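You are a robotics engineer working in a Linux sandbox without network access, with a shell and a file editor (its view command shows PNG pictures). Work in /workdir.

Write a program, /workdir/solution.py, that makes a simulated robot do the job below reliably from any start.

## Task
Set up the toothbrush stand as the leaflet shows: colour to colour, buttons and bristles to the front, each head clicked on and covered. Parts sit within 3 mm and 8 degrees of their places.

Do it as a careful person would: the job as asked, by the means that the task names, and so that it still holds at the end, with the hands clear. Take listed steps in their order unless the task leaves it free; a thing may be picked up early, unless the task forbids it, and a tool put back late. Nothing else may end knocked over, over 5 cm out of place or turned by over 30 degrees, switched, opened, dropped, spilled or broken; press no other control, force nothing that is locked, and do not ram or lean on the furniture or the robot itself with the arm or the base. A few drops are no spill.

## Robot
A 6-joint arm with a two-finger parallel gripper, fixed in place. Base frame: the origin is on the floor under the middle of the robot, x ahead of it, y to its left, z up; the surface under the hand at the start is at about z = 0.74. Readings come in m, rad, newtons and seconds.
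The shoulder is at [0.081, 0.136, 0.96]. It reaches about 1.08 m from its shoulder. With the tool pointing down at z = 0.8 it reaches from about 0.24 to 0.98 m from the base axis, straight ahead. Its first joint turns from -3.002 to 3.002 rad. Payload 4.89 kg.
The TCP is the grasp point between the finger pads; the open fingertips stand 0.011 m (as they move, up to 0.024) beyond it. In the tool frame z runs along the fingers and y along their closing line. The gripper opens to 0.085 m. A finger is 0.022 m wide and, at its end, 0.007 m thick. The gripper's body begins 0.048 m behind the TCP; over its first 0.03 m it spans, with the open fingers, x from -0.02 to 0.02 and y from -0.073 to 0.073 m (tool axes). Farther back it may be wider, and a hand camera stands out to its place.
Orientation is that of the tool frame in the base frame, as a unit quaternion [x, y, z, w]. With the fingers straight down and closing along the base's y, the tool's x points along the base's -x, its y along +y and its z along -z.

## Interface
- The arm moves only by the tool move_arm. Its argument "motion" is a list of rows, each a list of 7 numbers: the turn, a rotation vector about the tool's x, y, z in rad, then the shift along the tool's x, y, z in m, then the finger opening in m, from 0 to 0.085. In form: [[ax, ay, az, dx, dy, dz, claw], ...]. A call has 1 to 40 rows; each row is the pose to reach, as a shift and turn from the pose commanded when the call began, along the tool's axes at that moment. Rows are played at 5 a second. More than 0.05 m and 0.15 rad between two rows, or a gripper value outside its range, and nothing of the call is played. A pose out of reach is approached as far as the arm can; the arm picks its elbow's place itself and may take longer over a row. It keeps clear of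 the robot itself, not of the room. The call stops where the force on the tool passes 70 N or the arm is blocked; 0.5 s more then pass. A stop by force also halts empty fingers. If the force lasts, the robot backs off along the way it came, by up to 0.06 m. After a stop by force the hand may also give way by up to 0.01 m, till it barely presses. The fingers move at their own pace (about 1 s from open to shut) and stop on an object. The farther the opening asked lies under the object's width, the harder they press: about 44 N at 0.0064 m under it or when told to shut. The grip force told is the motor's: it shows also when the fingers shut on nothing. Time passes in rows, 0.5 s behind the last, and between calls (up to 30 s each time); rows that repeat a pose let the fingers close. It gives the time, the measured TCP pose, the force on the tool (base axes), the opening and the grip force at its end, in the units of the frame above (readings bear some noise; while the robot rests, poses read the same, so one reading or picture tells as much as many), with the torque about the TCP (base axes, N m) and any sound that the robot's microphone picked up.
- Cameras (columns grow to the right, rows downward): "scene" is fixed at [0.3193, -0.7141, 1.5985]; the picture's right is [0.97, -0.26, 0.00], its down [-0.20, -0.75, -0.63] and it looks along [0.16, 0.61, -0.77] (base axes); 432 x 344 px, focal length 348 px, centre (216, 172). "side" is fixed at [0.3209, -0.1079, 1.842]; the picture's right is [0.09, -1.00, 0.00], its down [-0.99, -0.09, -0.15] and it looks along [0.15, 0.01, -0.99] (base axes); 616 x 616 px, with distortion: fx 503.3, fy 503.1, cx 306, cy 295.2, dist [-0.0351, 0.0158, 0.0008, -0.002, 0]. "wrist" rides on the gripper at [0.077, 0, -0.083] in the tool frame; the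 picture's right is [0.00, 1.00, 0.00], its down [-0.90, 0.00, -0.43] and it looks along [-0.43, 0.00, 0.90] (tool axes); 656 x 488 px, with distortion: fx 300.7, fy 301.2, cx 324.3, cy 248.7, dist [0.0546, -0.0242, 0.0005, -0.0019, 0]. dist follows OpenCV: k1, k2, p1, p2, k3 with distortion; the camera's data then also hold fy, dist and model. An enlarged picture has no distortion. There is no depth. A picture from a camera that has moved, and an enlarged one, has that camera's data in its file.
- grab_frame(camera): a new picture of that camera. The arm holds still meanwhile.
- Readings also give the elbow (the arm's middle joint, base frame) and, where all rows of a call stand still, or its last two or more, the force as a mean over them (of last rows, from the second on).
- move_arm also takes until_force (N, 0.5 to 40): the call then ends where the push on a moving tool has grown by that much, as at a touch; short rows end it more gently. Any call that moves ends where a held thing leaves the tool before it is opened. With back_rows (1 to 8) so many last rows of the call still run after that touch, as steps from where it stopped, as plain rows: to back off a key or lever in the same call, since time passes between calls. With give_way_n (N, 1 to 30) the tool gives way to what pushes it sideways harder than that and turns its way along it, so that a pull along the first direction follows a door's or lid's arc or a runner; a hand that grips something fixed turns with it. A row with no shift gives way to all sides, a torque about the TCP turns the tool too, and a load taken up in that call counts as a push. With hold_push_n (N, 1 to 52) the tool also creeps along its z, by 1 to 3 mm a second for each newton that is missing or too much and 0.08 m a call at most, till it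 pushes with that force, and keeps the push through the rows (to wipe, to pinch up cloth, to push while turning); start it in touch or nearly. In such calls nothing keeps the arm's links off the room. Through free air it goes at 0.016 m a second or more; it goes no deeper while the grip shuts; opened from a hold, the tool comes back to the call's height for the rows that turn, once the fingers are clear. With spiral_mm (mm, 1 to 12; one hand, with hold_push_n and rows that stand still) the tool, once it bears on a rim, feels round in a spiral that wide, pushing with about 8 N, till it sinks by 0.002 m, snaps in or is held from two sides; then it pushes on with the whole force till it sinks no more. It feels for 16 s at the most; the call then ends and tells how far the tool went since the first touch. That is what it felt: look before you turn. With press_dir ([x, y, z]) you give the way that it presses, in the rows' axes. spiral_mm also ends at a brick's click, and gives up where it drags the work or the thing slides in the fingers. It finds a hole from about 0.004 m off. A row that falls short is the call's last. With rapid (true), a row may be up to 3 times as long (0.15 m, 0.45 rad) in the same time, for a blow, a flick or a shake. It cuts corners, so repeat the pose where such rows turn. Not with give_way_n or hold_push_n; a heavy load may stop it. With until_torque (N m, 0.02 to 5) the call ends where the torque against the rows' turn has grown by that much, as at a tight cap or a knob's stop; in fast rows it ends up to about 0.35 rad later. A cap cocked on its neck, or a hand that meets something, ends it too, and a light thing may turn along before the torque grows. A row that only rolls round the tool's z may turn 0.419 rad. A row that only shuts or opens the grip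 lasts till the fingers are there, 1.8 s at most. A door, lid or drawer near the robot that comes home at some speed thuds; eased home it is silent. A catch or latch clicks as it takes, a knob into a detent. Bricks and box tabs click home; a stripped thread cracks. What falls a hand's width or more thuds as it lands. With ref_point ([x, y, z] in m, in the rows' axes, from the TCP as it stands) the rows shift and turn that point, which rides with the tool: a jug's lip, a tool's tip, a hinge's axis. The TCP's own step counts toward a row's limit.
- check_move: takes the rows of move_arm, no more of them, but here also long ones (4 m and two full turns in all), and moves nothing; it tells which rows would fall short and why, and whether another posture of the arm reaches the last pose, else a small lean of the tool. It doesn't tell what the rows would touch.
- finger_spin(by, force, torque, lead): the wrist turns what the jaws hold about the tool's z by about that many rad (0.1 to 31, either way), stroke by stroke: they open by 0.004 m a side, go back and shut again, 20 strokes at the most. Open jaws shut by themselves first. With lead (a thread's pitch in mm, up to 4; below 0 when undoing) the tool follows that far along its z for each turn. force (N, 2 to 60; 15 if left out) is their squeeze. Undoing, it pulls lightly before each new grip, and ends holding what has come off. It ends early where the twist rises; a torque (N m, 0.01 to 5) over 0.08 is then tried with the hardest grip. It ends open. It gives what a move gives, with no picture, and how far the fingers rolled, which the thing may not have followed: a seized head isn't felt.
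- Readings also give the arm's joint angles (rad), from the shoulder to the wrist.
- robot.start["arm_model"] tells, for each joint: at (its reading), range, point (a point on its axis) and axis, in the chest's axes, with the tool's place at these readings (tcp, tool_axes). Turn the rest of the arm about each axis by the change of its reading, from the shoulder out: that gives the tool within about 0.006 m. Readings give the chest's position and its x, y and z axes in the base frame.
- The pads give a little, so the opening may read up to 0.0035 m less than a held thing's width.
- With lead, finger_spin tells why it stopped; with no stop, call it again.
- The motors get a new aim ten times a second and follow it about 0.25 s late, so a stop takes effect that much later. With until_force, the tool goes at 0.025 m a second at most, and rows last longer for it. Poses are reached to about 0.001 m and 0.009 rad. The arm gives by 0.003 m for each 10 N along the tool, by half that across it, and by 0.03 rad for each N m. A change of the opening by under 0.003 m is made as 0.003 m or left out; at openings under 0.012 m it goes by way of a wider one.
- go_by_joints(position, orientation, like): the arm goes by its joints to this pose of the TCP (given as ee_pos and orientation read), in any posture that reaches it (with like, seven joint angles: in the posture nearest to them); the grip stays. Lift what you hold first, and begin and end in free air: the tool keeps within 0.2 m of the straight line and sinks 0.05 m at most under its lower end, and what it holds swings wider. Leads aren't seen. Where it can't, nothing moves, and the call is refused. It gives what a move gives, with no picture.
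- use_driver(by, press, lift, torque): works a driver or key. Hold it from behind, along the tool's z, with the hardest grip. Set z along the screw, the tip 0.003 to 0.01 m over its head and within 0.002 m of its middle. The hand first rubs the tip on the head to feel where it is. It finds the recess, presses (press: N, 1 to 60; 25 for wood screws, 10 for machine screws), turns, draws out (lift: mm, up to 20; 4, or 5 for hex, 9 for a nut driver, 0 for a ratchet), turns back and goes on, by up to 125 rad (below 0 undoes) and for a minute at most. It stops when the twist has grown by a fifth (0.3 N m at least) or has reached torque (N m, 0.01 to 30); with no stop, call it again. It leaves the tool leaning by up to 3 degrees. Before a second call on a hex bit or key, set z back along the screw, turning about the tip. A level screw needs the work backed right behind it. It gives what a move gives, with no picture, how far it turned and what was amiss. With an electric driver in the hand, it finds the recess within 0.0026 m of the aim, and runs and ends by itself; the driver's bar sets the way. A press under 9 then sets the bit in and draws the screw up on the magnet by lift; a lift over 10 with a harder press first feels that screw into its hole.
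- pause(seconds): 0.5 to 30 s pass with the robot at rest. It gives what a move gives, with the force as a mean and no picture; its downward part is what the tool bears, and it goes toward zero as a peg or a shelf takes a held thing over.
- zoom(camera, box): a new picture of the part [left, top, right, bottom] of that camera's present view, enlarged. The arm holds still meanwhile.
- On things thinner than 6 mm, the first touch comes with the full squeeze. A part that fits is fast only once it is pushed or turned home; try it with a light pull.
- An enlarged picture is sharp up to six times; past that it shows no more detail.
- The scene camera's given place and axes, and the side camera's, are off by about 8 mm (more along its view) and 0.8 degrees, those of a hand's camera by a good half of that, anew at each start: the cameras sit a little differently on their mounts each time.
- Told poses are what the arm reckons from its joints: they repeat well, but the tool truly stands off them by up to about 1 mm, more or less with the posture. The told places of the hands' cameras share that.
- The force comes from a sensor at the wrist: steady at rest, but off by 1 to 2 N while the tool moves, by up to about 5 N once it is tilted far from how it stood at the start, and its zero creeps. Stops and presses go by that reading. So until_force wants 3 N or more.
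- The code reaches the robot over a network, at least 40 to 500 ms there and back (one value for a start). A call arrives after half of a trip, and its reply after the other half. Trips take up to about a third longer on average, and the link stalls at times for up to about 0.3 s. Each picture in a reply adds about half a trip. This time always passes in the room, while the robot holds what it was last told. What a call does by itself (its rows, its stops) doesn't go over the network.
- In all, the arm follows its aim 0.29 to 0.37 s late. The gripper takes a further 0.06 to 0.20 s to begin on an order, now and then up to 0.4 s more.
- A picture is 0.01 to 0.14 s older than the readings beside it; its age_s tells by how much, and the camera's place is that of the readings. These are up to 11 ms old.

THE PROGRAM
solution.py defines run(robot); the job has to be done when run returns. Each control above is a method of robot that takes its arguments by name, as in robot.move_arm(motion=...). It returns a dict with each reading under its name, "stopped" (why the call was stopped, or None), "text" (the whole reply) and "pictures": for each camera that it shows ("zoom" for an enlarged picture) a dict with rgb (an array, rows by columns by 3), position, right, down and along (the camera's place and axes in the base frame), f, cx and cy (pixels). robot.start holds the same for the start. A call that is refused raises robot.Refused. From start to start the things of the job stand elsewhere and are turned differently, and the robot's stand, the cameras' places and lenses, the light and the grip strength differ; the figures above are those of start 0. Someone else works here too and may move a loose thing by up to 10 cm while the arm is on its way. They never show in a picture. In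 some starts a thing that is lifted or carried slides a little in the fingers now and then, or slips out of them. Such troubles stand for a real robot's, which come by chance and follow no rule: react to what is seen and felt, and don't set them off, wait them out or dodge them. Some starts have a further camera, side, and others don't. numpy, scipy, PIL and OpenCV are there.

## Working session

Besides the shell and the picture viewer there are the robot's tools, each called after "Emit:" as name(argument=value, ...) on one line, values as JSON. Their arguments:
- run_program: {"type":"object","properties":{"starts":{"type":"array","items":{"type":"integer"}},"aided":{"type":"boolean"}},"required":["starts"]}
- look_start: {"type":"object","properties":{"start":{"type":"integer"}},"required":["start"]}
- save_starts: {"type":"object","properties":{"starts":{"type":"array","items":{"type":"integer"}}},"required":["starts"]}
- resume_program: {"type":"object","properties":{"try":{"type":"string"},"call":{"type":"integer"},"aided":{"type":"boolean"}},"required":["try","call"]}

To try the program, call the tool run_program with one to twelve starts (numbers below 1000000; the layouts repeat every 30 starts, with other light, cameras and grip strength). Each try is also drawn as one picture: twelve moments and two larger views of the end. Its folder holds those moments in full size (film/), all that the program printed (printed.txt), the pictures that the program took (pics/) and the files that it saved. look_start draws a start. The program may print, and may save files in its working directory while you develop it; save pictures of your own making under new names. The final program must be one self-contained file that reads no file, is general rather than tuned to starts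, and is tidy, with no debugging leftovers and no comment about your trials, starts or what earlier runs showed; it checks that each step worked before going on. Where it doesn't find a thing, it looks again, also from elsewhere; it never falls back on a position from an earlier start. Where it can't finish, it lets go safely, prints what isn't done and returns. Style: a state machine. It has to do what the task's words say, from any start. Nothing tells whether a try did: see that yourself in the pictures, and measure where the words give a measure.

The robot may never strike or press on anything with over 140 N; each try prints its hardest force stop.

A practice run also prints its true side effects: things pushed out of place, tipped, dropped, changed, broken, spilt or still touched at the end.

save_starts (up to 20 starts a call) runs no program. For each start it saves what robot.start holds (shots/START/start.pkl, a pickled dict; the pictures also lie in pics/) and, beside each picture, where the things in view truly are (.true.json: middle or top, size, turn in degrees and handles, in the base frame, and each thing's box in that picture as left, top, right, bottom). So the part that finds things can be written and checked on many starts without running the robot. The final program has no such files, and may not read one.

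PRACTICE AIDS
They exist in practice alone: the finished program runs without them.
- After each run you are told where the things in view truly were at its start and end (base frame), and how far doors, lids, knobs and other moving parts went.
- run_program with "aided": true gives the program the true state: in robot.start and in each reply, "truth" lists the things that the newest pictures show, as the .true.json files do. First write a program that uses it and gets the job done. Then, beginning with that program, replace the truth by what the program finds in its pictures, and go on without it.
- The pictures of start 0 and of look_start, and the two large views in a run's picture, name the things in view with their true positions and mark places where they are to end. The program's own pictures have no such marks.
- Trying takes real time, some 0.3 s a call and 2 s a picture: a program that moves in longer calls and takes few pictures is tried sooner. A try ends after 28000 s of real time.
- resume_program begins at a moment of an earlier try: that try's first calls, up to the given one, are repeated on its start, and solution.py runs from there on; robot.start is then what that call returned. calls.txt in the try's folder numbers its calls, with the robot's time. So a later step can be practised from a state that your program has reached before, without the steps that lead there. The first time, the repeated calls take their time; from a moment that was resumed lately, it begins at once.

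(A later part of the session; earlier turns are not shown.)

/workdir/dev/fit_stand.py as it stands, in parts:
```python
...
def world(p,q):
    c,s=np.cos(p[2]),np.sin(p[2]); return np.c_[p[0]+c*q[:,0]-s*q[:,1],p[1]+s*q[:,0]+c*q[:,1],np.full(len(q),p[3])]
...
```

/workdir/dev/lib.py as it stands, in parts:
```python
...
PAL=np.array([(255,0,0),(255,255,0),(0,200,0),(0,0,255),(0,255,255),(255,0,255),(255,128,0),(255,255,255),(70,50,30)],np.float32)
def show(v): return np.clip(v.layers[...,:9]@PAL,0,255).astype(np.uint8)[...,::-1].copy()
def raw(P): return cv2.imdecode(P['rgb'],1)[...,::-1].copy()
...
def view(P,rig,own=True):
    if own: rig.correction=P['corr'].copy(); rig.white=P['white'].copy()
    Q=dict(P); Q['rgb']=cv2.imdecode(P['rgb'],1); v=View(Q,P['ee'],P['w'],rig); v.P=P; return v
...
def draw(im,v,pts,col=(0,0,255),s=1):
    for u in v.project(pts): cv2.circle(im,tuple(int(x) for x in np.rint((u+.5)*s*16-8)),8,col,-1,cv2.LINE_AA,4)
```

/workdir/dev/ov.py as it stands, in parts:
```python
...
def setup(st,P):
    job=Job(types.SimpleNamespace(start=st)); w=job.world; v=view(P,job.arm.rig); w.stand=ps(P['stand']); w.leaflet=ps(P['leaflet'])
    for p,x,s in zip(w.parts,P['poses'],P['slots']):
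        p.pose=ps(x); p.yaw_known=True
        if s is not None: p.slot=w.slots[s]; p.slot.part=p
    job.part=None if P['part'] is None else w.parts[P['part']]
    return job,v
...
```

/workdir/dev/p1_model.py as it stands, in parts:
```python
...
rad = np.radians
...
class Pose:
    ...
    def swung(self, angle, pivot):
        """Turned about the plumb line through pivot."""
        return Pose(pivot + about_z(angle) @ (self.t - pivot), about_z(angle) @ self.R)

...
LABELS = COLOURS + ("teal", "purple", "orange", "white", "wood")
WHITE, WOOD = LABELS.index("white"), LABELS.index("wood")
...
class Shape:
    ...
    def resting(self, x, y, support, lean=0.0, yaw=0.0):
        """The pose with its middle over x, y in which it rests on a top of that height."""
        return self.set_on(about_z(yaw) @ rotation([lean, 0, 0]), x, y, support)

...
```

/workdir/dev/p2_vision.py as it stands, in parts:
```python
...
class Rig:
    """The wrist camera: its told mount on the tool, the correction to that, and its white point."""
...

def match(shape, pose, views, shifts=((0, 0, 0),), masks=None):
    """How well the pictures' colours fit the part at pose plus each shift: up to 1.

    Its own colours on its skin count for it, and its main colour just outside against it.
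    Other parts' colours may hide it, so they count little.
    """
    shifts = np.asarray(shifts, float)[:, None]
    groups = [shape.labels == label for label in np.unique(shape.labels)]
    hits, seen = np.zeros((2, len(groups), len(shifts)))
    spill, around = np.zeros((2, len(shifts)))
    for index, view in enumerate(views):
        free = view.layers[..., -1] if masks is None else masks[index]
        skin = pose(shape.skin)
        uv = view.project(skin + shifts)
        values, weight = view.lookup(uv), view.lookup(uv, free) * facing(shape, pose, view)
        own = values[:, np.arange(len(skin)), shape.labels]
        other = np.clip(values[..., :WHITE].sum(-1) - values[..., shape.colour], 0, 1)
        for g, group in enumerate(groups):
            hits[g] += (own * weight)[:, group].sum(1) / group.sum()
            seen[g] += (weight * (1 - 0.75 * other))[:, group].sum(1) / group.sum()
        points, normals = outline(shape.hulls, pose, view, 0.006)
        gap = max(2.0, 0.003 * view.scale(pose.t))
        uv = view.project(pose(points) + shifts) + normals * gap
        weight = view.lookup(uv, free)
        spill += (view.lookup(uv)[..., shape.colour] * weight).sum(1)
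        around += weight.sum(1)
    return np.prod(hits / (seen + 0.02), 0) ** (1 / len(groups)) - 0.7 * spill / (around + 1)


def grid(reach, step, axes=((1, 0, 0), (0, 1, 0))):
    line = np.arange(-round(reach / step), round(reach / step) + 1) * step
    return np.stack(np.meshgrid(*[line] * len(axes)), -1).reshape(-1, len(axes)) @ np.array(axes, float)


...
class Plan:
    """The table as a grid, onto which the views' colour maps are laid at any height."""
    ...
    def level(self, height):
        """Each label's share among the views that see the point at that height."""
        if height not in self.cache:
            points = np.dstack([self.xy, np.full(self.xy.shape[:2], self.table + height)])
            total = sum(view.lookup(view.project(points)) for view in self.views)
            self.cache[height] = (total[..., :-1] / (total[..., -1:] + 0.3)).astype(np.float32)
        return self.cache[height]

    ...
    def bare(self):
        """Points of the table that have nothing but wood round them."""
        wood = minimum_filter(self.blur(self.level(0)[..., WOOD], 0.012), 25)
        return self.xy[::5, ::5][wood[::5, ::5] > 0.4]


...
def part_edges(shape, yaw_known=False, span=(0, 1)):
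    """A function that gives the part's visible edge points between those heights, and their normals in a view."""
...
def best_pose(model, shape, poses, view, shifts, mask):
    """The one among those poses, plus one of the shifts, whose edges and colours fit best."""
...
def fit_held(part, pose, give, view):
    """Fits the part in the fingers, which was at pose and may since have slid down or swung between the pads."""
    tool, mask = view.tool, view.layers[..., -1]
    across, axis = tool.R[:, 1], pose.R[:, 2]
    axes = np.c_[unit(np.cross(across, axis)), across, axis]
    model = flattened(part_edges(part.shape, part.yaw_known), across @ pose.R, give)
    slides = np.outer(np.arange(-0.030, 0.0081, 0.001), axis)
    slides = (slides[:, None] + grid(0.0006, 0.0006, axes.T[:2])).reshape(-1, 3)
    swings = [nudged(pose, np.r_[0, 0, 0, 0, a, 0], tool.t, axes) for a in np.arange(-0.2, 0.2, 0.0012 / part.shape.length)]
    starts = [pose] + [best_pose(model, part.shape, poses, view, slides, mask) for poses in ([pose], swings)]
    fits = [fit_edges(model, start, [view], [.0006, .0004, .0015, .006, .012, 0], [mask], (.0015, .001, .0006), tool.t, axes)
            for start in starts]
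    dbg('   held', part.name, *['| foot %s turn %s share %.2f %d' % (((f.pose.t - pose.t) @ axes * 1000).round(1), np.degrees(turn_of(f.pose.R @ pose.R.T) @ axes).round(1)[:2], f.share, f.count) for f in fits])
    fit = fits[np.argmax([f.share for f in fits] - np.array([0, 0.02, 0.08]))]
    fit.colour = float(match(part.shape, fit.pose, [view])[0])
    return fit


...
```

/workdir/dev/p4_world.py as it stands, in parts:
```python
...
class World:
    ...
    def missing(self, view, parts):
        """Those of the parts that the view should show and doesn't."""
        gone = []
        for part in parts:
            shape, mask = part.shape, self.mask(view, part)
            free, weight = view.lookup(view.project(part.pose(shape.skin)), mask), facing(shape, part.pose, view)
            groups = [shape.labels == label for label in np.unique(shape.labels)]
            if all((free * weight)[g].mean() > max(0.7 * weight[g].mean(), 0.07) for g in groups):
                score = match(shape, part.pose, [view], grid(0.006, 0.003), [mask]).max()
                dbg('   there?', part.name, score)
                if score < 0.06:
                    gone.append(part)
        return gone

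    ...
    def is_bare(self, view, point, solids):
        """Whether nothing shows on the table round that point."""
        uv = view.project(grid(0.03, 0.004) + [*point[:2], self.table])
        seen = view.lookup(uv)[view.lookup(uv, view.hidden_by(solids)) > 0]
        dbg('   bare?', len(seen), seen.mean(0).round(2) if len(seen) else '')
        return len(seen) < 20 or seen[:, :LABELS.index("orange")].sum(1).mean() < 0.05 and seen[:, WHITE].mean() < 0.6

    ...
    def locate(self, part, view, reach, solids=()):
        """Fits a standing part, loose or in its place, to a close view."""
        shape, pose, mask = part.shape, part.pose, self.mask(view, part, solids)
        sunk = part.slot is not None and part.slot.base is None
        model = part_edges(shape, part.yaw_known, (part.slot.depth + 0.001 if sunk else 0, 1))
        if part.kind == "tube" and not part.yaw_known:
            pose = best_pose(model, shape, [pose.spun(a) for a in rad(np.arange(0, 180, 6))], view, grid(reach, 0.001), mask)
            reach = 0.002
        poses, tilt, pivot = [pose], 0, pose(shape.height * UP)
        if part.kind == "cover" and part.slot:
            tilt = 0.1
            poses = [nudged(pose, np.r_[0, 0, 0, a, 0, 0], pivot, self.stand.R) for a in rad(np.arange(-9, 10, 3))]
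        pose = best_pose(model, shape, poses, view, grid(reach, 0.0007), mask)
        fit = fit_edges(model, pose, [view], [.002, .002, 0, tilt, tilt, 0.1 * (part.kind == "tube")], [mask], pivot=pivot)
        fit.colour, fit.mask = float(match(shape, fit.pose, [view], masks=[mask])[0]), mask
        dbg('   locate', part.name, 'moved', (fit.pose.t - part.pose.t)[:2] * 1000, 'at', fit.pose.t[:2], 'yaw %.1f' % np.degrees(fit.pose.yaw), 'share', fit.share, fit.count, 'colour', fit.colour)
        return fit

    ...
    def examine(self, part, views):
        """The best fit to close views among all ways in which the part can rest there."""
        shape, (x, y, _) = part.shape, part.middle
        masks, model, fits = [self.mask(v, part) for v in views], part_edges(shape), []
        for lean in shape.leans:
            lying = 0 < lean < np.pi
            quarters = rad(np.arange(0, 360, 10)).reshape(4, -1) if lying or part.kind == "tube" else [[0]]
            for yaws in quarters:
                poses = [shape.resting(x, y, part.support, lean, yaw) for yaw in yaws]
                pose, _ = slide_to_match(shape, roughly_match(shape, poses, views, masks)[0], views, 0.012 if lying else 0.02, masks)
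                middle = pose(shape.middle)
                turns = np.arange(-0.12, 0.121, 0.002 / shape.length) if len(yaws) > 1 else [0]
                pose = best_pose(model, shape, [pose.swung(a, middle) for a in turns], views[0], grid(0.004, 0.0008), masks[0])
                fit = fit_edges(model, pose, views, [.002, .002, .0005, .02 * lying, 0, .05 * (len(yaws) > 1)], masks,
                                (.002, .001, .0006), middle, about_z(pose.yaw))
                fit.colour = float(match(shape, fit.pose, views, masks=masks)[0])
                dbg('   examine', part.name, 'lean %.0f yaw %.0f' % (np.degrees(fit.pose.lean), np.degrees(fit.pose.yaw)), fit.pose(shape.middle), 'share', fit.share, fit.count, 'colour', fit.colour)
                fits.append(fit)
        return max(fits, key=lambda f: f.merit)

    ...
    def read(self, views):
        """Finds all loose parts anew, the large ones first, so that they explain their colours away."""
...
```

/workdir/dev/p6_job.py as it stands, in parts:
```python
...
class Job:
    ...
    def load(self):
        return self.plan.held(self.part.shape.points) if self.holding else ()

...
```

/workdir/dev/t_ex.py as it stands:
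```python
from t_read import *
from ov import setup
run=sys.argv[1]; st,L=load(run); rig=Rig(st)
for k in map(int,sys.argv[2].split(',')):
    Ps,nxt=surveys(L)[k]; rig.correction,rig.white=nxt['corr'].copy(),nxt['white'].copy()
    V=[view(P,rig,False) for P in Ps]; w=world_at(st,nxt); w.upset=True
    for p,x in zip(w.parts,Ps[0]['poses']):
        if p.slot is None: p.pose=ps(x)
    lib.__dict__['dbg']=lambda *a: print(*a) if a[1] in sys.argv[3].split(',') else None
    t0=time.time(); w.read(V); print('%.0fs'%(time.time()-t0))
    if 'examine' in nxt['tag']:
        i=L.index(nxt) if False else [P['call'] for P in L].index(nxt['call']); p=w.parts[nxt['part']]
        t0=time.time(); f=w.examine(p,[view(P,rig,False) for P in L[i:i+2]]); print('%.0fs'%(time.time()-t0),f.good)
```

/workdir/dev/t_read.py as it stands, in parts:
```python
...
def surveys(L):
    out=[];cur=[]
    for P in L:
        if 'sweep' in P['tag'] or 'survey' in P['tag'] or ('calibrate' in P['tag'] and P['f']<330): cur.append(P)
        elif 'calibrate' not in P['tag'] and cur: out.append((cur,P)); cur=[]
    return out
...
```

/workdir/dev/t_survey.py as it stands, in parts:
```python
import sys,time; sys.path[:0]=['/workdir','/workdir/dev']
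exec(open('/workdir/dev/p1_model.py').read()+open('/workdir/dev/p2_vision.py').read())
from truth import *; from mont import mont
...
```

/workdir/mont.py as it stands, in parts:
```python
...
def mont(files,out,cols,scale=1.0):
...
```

```bash
cd /workdir/runs && sed -n '/DROPPED red handle/,/DROPPED red head/p' 021_start41/dbg.txt | grep "red handle\|TRUE red" | grep -v "==\|share 0.[01]" | cut -c1-170 | head -30
```

```text
[293] !! DROPPED red handle
[297]    TRUE red toothbrush handle [0.527 0.354 0.754] 10.0000 {'tilt': 90, 'foot_top_z': [0.738, 0.77]}
[309]    read red handle (0.71, [0.527, 0.337, 0.754], 90) (0.71, [0.527, 0.337, 0.754], 90)
[313]    examine red handle lean 90 yaw 12 [0.5284 0.3418 0.7526] share 0.3629 172 colour 0.5375
[313]    examine red handle lean 89 yaw -168 [0.5299 0.33   0.7538] share 0.2436 114 colour 0.6065
[313] !! TROUBLE EXAMINE the red handle isn't where it seemed to be
[338]    read red handle (np.float64(0.46), [0.341, -0.781, 0.754], 90) (0.39, [0.526, 0.339, 0.754], 90)
[342] !! TROUBLE EXAMINE the red handle isn't where it seemed to be
[367]    read red handle (np.float64(0.39), [0.526, 0.338, 0.754], 90) (np.float64(0.33), [0.527, 0.34, 0.754], 90)
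[371]    examine red handle lean 90 yaw 13 [0.5284 0.3419 0.7527] share 0.3151 150 colour 0.5461
[371]    examine red handle lean 89 yaw -168 [0.5277 0.3428 0.7534] share 0.3801 176 colour 0.6131
[371] !! TROUBLE EXAMINE the red handle isn't where it seemed to be
[386]    read red handle (np.float64(0.33), [0.574, -0.808, 0.754], 90) (np.float64(0.03), [0.526, 0.338, 0.754], 90)
[389] !! TROUBLE EXAMINE the red handle isn't where it seemed to be
[414]    read red handle (np.float64(0.11), [0.34, -0.781, 0.754], 90) (np.float64(0.11), [0.338, -0.78, 0.754], 90)
[418] !! TROUBLE EXAMINE the red handle isn't where it seemed to be
[443]    read red handle (np.float64(0.03), [0.527, 0.338, 0.754], 90) (np.float64(0.03), [0.527, 0.338, 0.754], 90)
[447]    examine red handle lean 90 yaw 13 [0.5283 0.3421 0.7527] share 0.3502 166 colour 0.5326
[447]    examine red handle lean 90 yaw -170 [0.5293 0.3433 0.7533] share 0.6464 298 colour 0.6909
[455]    TRUE red toothbrush handle [0.61  0.351 0.956] 1.0000 {'tilt': 0, 'foot_top_z': [0.877, 1.034]}
[455]    held red handle | foot [ 1.2 -0.3 -0.7] turn [-0.1 -0.6] share 0.72 70 | foot [ 1.2 -0.3 -0.7] turn [-0.1 -0.6] share 0.72 70 | foot [ 7.2  0.2 -3.3] turn [ 0.4 
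[461]    TRUE red toothbrush handle [0.609 0.35  0.818] 1.0000 {'tilt': 0, 'foot_top_z': [0.74, 0.897]}
[463]    examine red handle lean 0 yaw 0 [0.609  0.3498 0.8068] share 0.6906 279 colour 0.6774
[463]    examine red handle lean 88 yaw 125 [0.6501 0.3787 0.7542] share 0.2342 115 colour 0.4316
[463]    examine red handle lean 90 yaw -56 [0.651  0.3791 0.754 ] share 0.2013 94 colour 0.4229
[465]    locate red handle moved [-0.1666 -0.2255] at [0.6089 0.3496] yaw 0.0 share 0.7750 155 colour 0.6628
[467]    locate red handle moved [0.1736 0.1701] at [0.609  0.3497] yaw 0.9 share 0.9005 181 colour 0.6861
[469]    there? red handle 0.4676
[470]    locate red handle moved [-0.209  -0.2068] at [0.6088 0.3495] yaw 0.9 share 0.8313 133 colour 0.4113
[476]    TRUE red toothbrush handle [ 0.624 -0.025  1.005] -76.0000 {'tilt': 0, 'foot_top_z': [0.927, 1.084]}
```

```bash
cd /workdir/dev && python3 - <<'EOF'
from ov import *
ims=[]
def at(L,c): return min(L,key=lambda P:abs(P['call']-c))
st,L=load('021_start46'); job,v=setup(st,at(L,186)); ims+=[raw(v.P),show(v)]
st,L=load('021_start40'); job,v=setup(st,at(L,194)); ims+=[raw(v.P),show(v)]
st,L=load('021_start41')
i=[k for k,P in enumerate(L) if 'examine' in P['tag'] and 309<P['call']<315]
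for k in i:
    job,v=setup(st,L[k]); im=raw(L[k]); p=job.part
    pose=p.shape.resting(.529,.343,job.world.table,rad(90),rad(-170)); pts,_=part_edges(p.shape)(pose,v); draw(im,v,pose(pts),(255,0,0)); ims.append(im)
mont(ims,'/tmp/m.png',3,.62)
EOF
```

```text
(no output)
```

View /tmp/m.png

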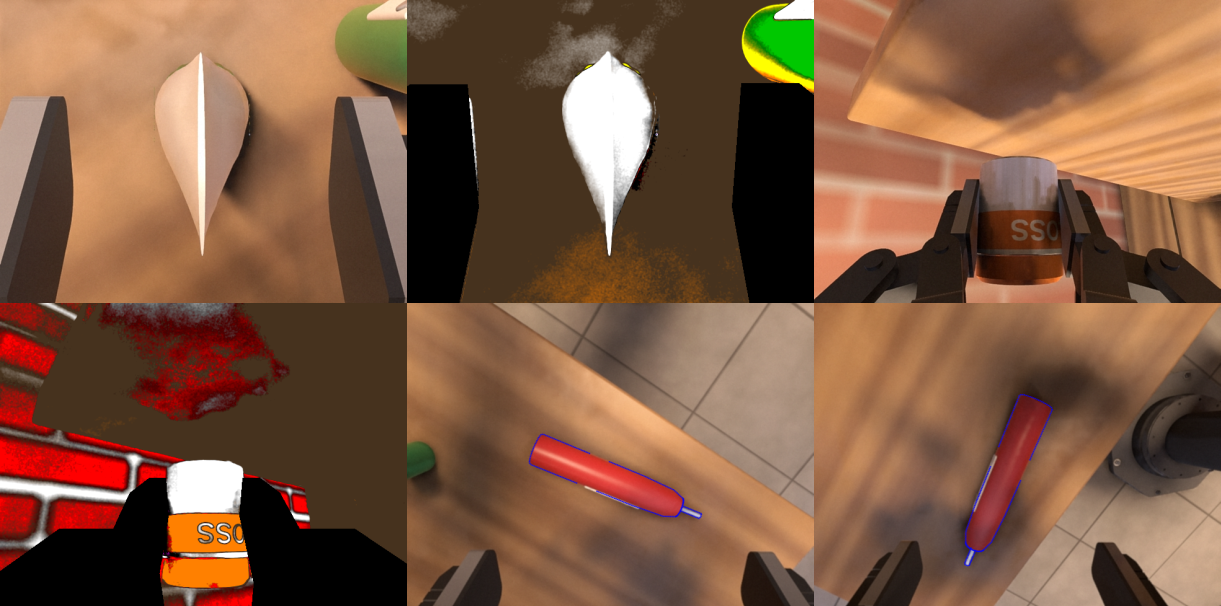

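```bash
cd /workdir/dev && python3 - <<'EOF'
s=open('p2_vision.py').read()
s=s.replace('''def match(shape, pose, views, shifts=((0, 0, 0),), masks=None):''','''def match(shape, pose, views, shifts=((0, 0, 0),), masks=None, strict=True):''')
s=s.replace('''    Other parts' colours may hide it, so they count little.
    """''','''    Other parts' colours may hide it, so they count little. strict: each of its colours has to show.
    """''')
s=s.replace('''    return np.prod(hits / (seen + 0.02), 0) ** (1 / len(groups)) - 0.7 * spill / (around + 1)''','''    shown = np.prod(hits / (seen + 0.02), 0) ** (1 / len(groups)) if strict else hits.sum(0) / (seen.sum(0) + 0.02)
    return shown - 0.7 * spill / (around + 1)''')
s=s.replace("fit.colour = float(match(part.shape, fit.pose, [view])[0])","fit.colour = float(match(part.shape, fit.pose, [view], strict=False)[0])")
open('p2_vision.py','w').write(s)
s=open('p4_world.py').read()
s=s.replace("float(match(shape, fit.pose, [view], masks=[mask])[0]), mask","float(match(shape, fit.pose, [view], masks=[mask], strict=False)[0]), mask")
s=s.replace('''            groups = [shape.labels == label for label in np.unique(shape.labels)]
            if all((free * weight)[g].mean() > max(0.7 * weight[g].mean(), 0.07) for g in groups):
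                score = match(shape, part.pose, [view], grid(0.006, 0.003), [mask]).max()
''','''            if (free * weight).mean() > max(0.7 * weight.mean(), 0.07):
                score = match(shape, part.pose, [view], grid(0.006, 0.003), [mask], strict=False).max()
''').replace("if score < 0.06:","if score < 0.1:")
s=s.replace('''                pose = best_pose(model, shape, [pose.swung(a, middle) for a in turns], views[0], grid(0.004, 0.0008), masks[0])
''','''                shifts = grid(0.004, 0.0008)
                if lying:
                    shifts = (grid(0.018, 0.001, [pose.R[:, 2] * [1, 1, 0]])[:, None] + grid(0.004, 0.0008, [pose.R[:, 0]])).reshape(-1, 3)
                pose = best_pose(model, shape, [pose.swung(a, middle) for a in turns], views[0], shifts, masks[0])
''')
s=s.replace('''        """Whether nothing shows on the table round that point."""''','''        """Whether no part's colour shows on the table round that point. Red is left out: wood in shadow looks so."""''')
s=s.replace("seen[:, :LABELS.index(\"orange\")].sum(1).mean() < 0.05 and seen[:, WHITE].mean() < 0.6","seen[:, 1:LABELS.index(\"orange\")].sum(1).mean() < 0.08")
open('p4_world.py','w').write(s)
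EOF
python3 t_ex.py 021_start41 5 "red handle" 2>&1 | cut -c1-170
cat > t_bare.py <<'EOF'
from t_read import *
ims=[]
for run in sys.argv[1:]:
    st,L=load(run); rig=Rig(st); Ps,nxt=surveys(L)[0]; rig.correction,rig.white=nxt['corr'].copy(),nxt['white'].copy()
    V=[view(P,rig,False) for P in Ps]; pl=Plan(V,.74); im=np.clip(pl.level(0)@PAL,0,255).astype(np.uint8)[...,::-1].copy()
    for x,y in pl.bare():
        cv2.circle(im,(int((x-.15)/.004),int((y+.85)/.004)),1,(255,255,255) if abs(np.hypot(x,y)-.6)<.22 else (128,128,128),-1)
    ims.append(im)
mont(ims,'/tmp/m.png',5,1)
EOF
python3 t_bare.py 021_start40 021_start41 021_start46 019_start30 019_start31
```

```text
   read red handle (0.74, [0.526, 0.339, 0.754], 90) (0.73, [0.526, 0.339, 0.754], 90)
15s
   examine red handle lean 0 yaw 0 [0.514 0.327 0.807] share 0.0 0 colour 0.0
   examine red handle lean 90 yaw -7 [0.515 0.422 0.754] share 0.0 0 colour 0.0
   examine red handle lean 90 yaw 83 [0.443 0.328 0.754] share 0.0 0 colour 0.0
   examine red handle lean 90 yaw 173 [0.537 0.256 0.754] share 0.0 0 colour 0.0
   examine red handle lean 90 yaw -97 [0.608 0.35  0.754] share 0.0 0 colour 0.0
6s False
```

View /tmp/m.png

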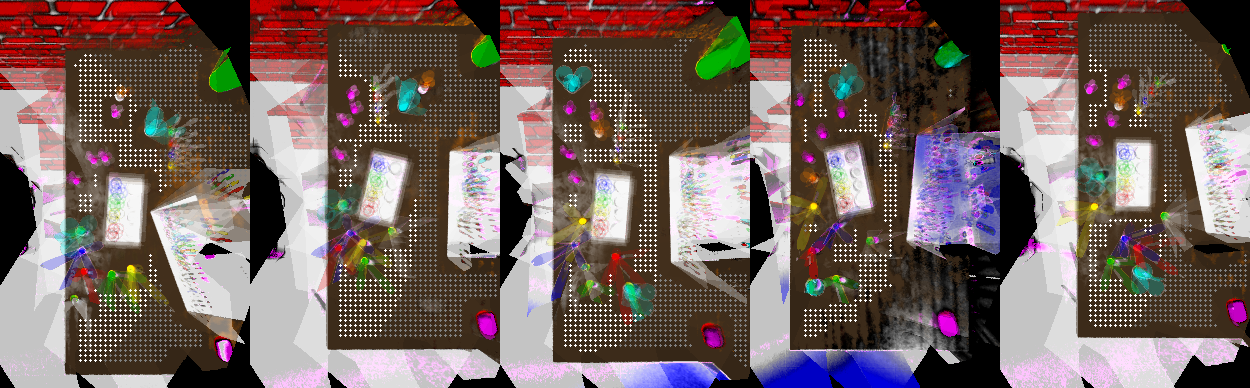

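```bash
cd /workdir && ls dev && wc -l dev/p[0-9]_*.py
```

```text
base.py
build.py
cache.pkl
cache.py
fit_shapes.py
fit_stand.py
harness.py
lib.py
mkcache.py
old
old_job.py
ov.py
ov2.py
p1_model.py
p2_vision.py
p3_arm.py
p4_world.py
p5_plan.py
p6_job.py
prof.py
rect.py
resid.py
t1.py
t2.py
t_bare.py
t_ex.py
t_fall.py
t_held.py
t_plan.py
t_read.py
t_stand.py
t_survey.py
truth.py
vis0.py
x1.py
x2.py
x3.py
x4.py
x4a.py
x_drop.py
   318 dev/p1_model.py
   603 dev/p2_vision.py
   246 dev/p3_arm.py
   266 dev/p4_world.py
   222 dev/p5_plan.py
   493 dev/p6_job.py
  2148 total
```

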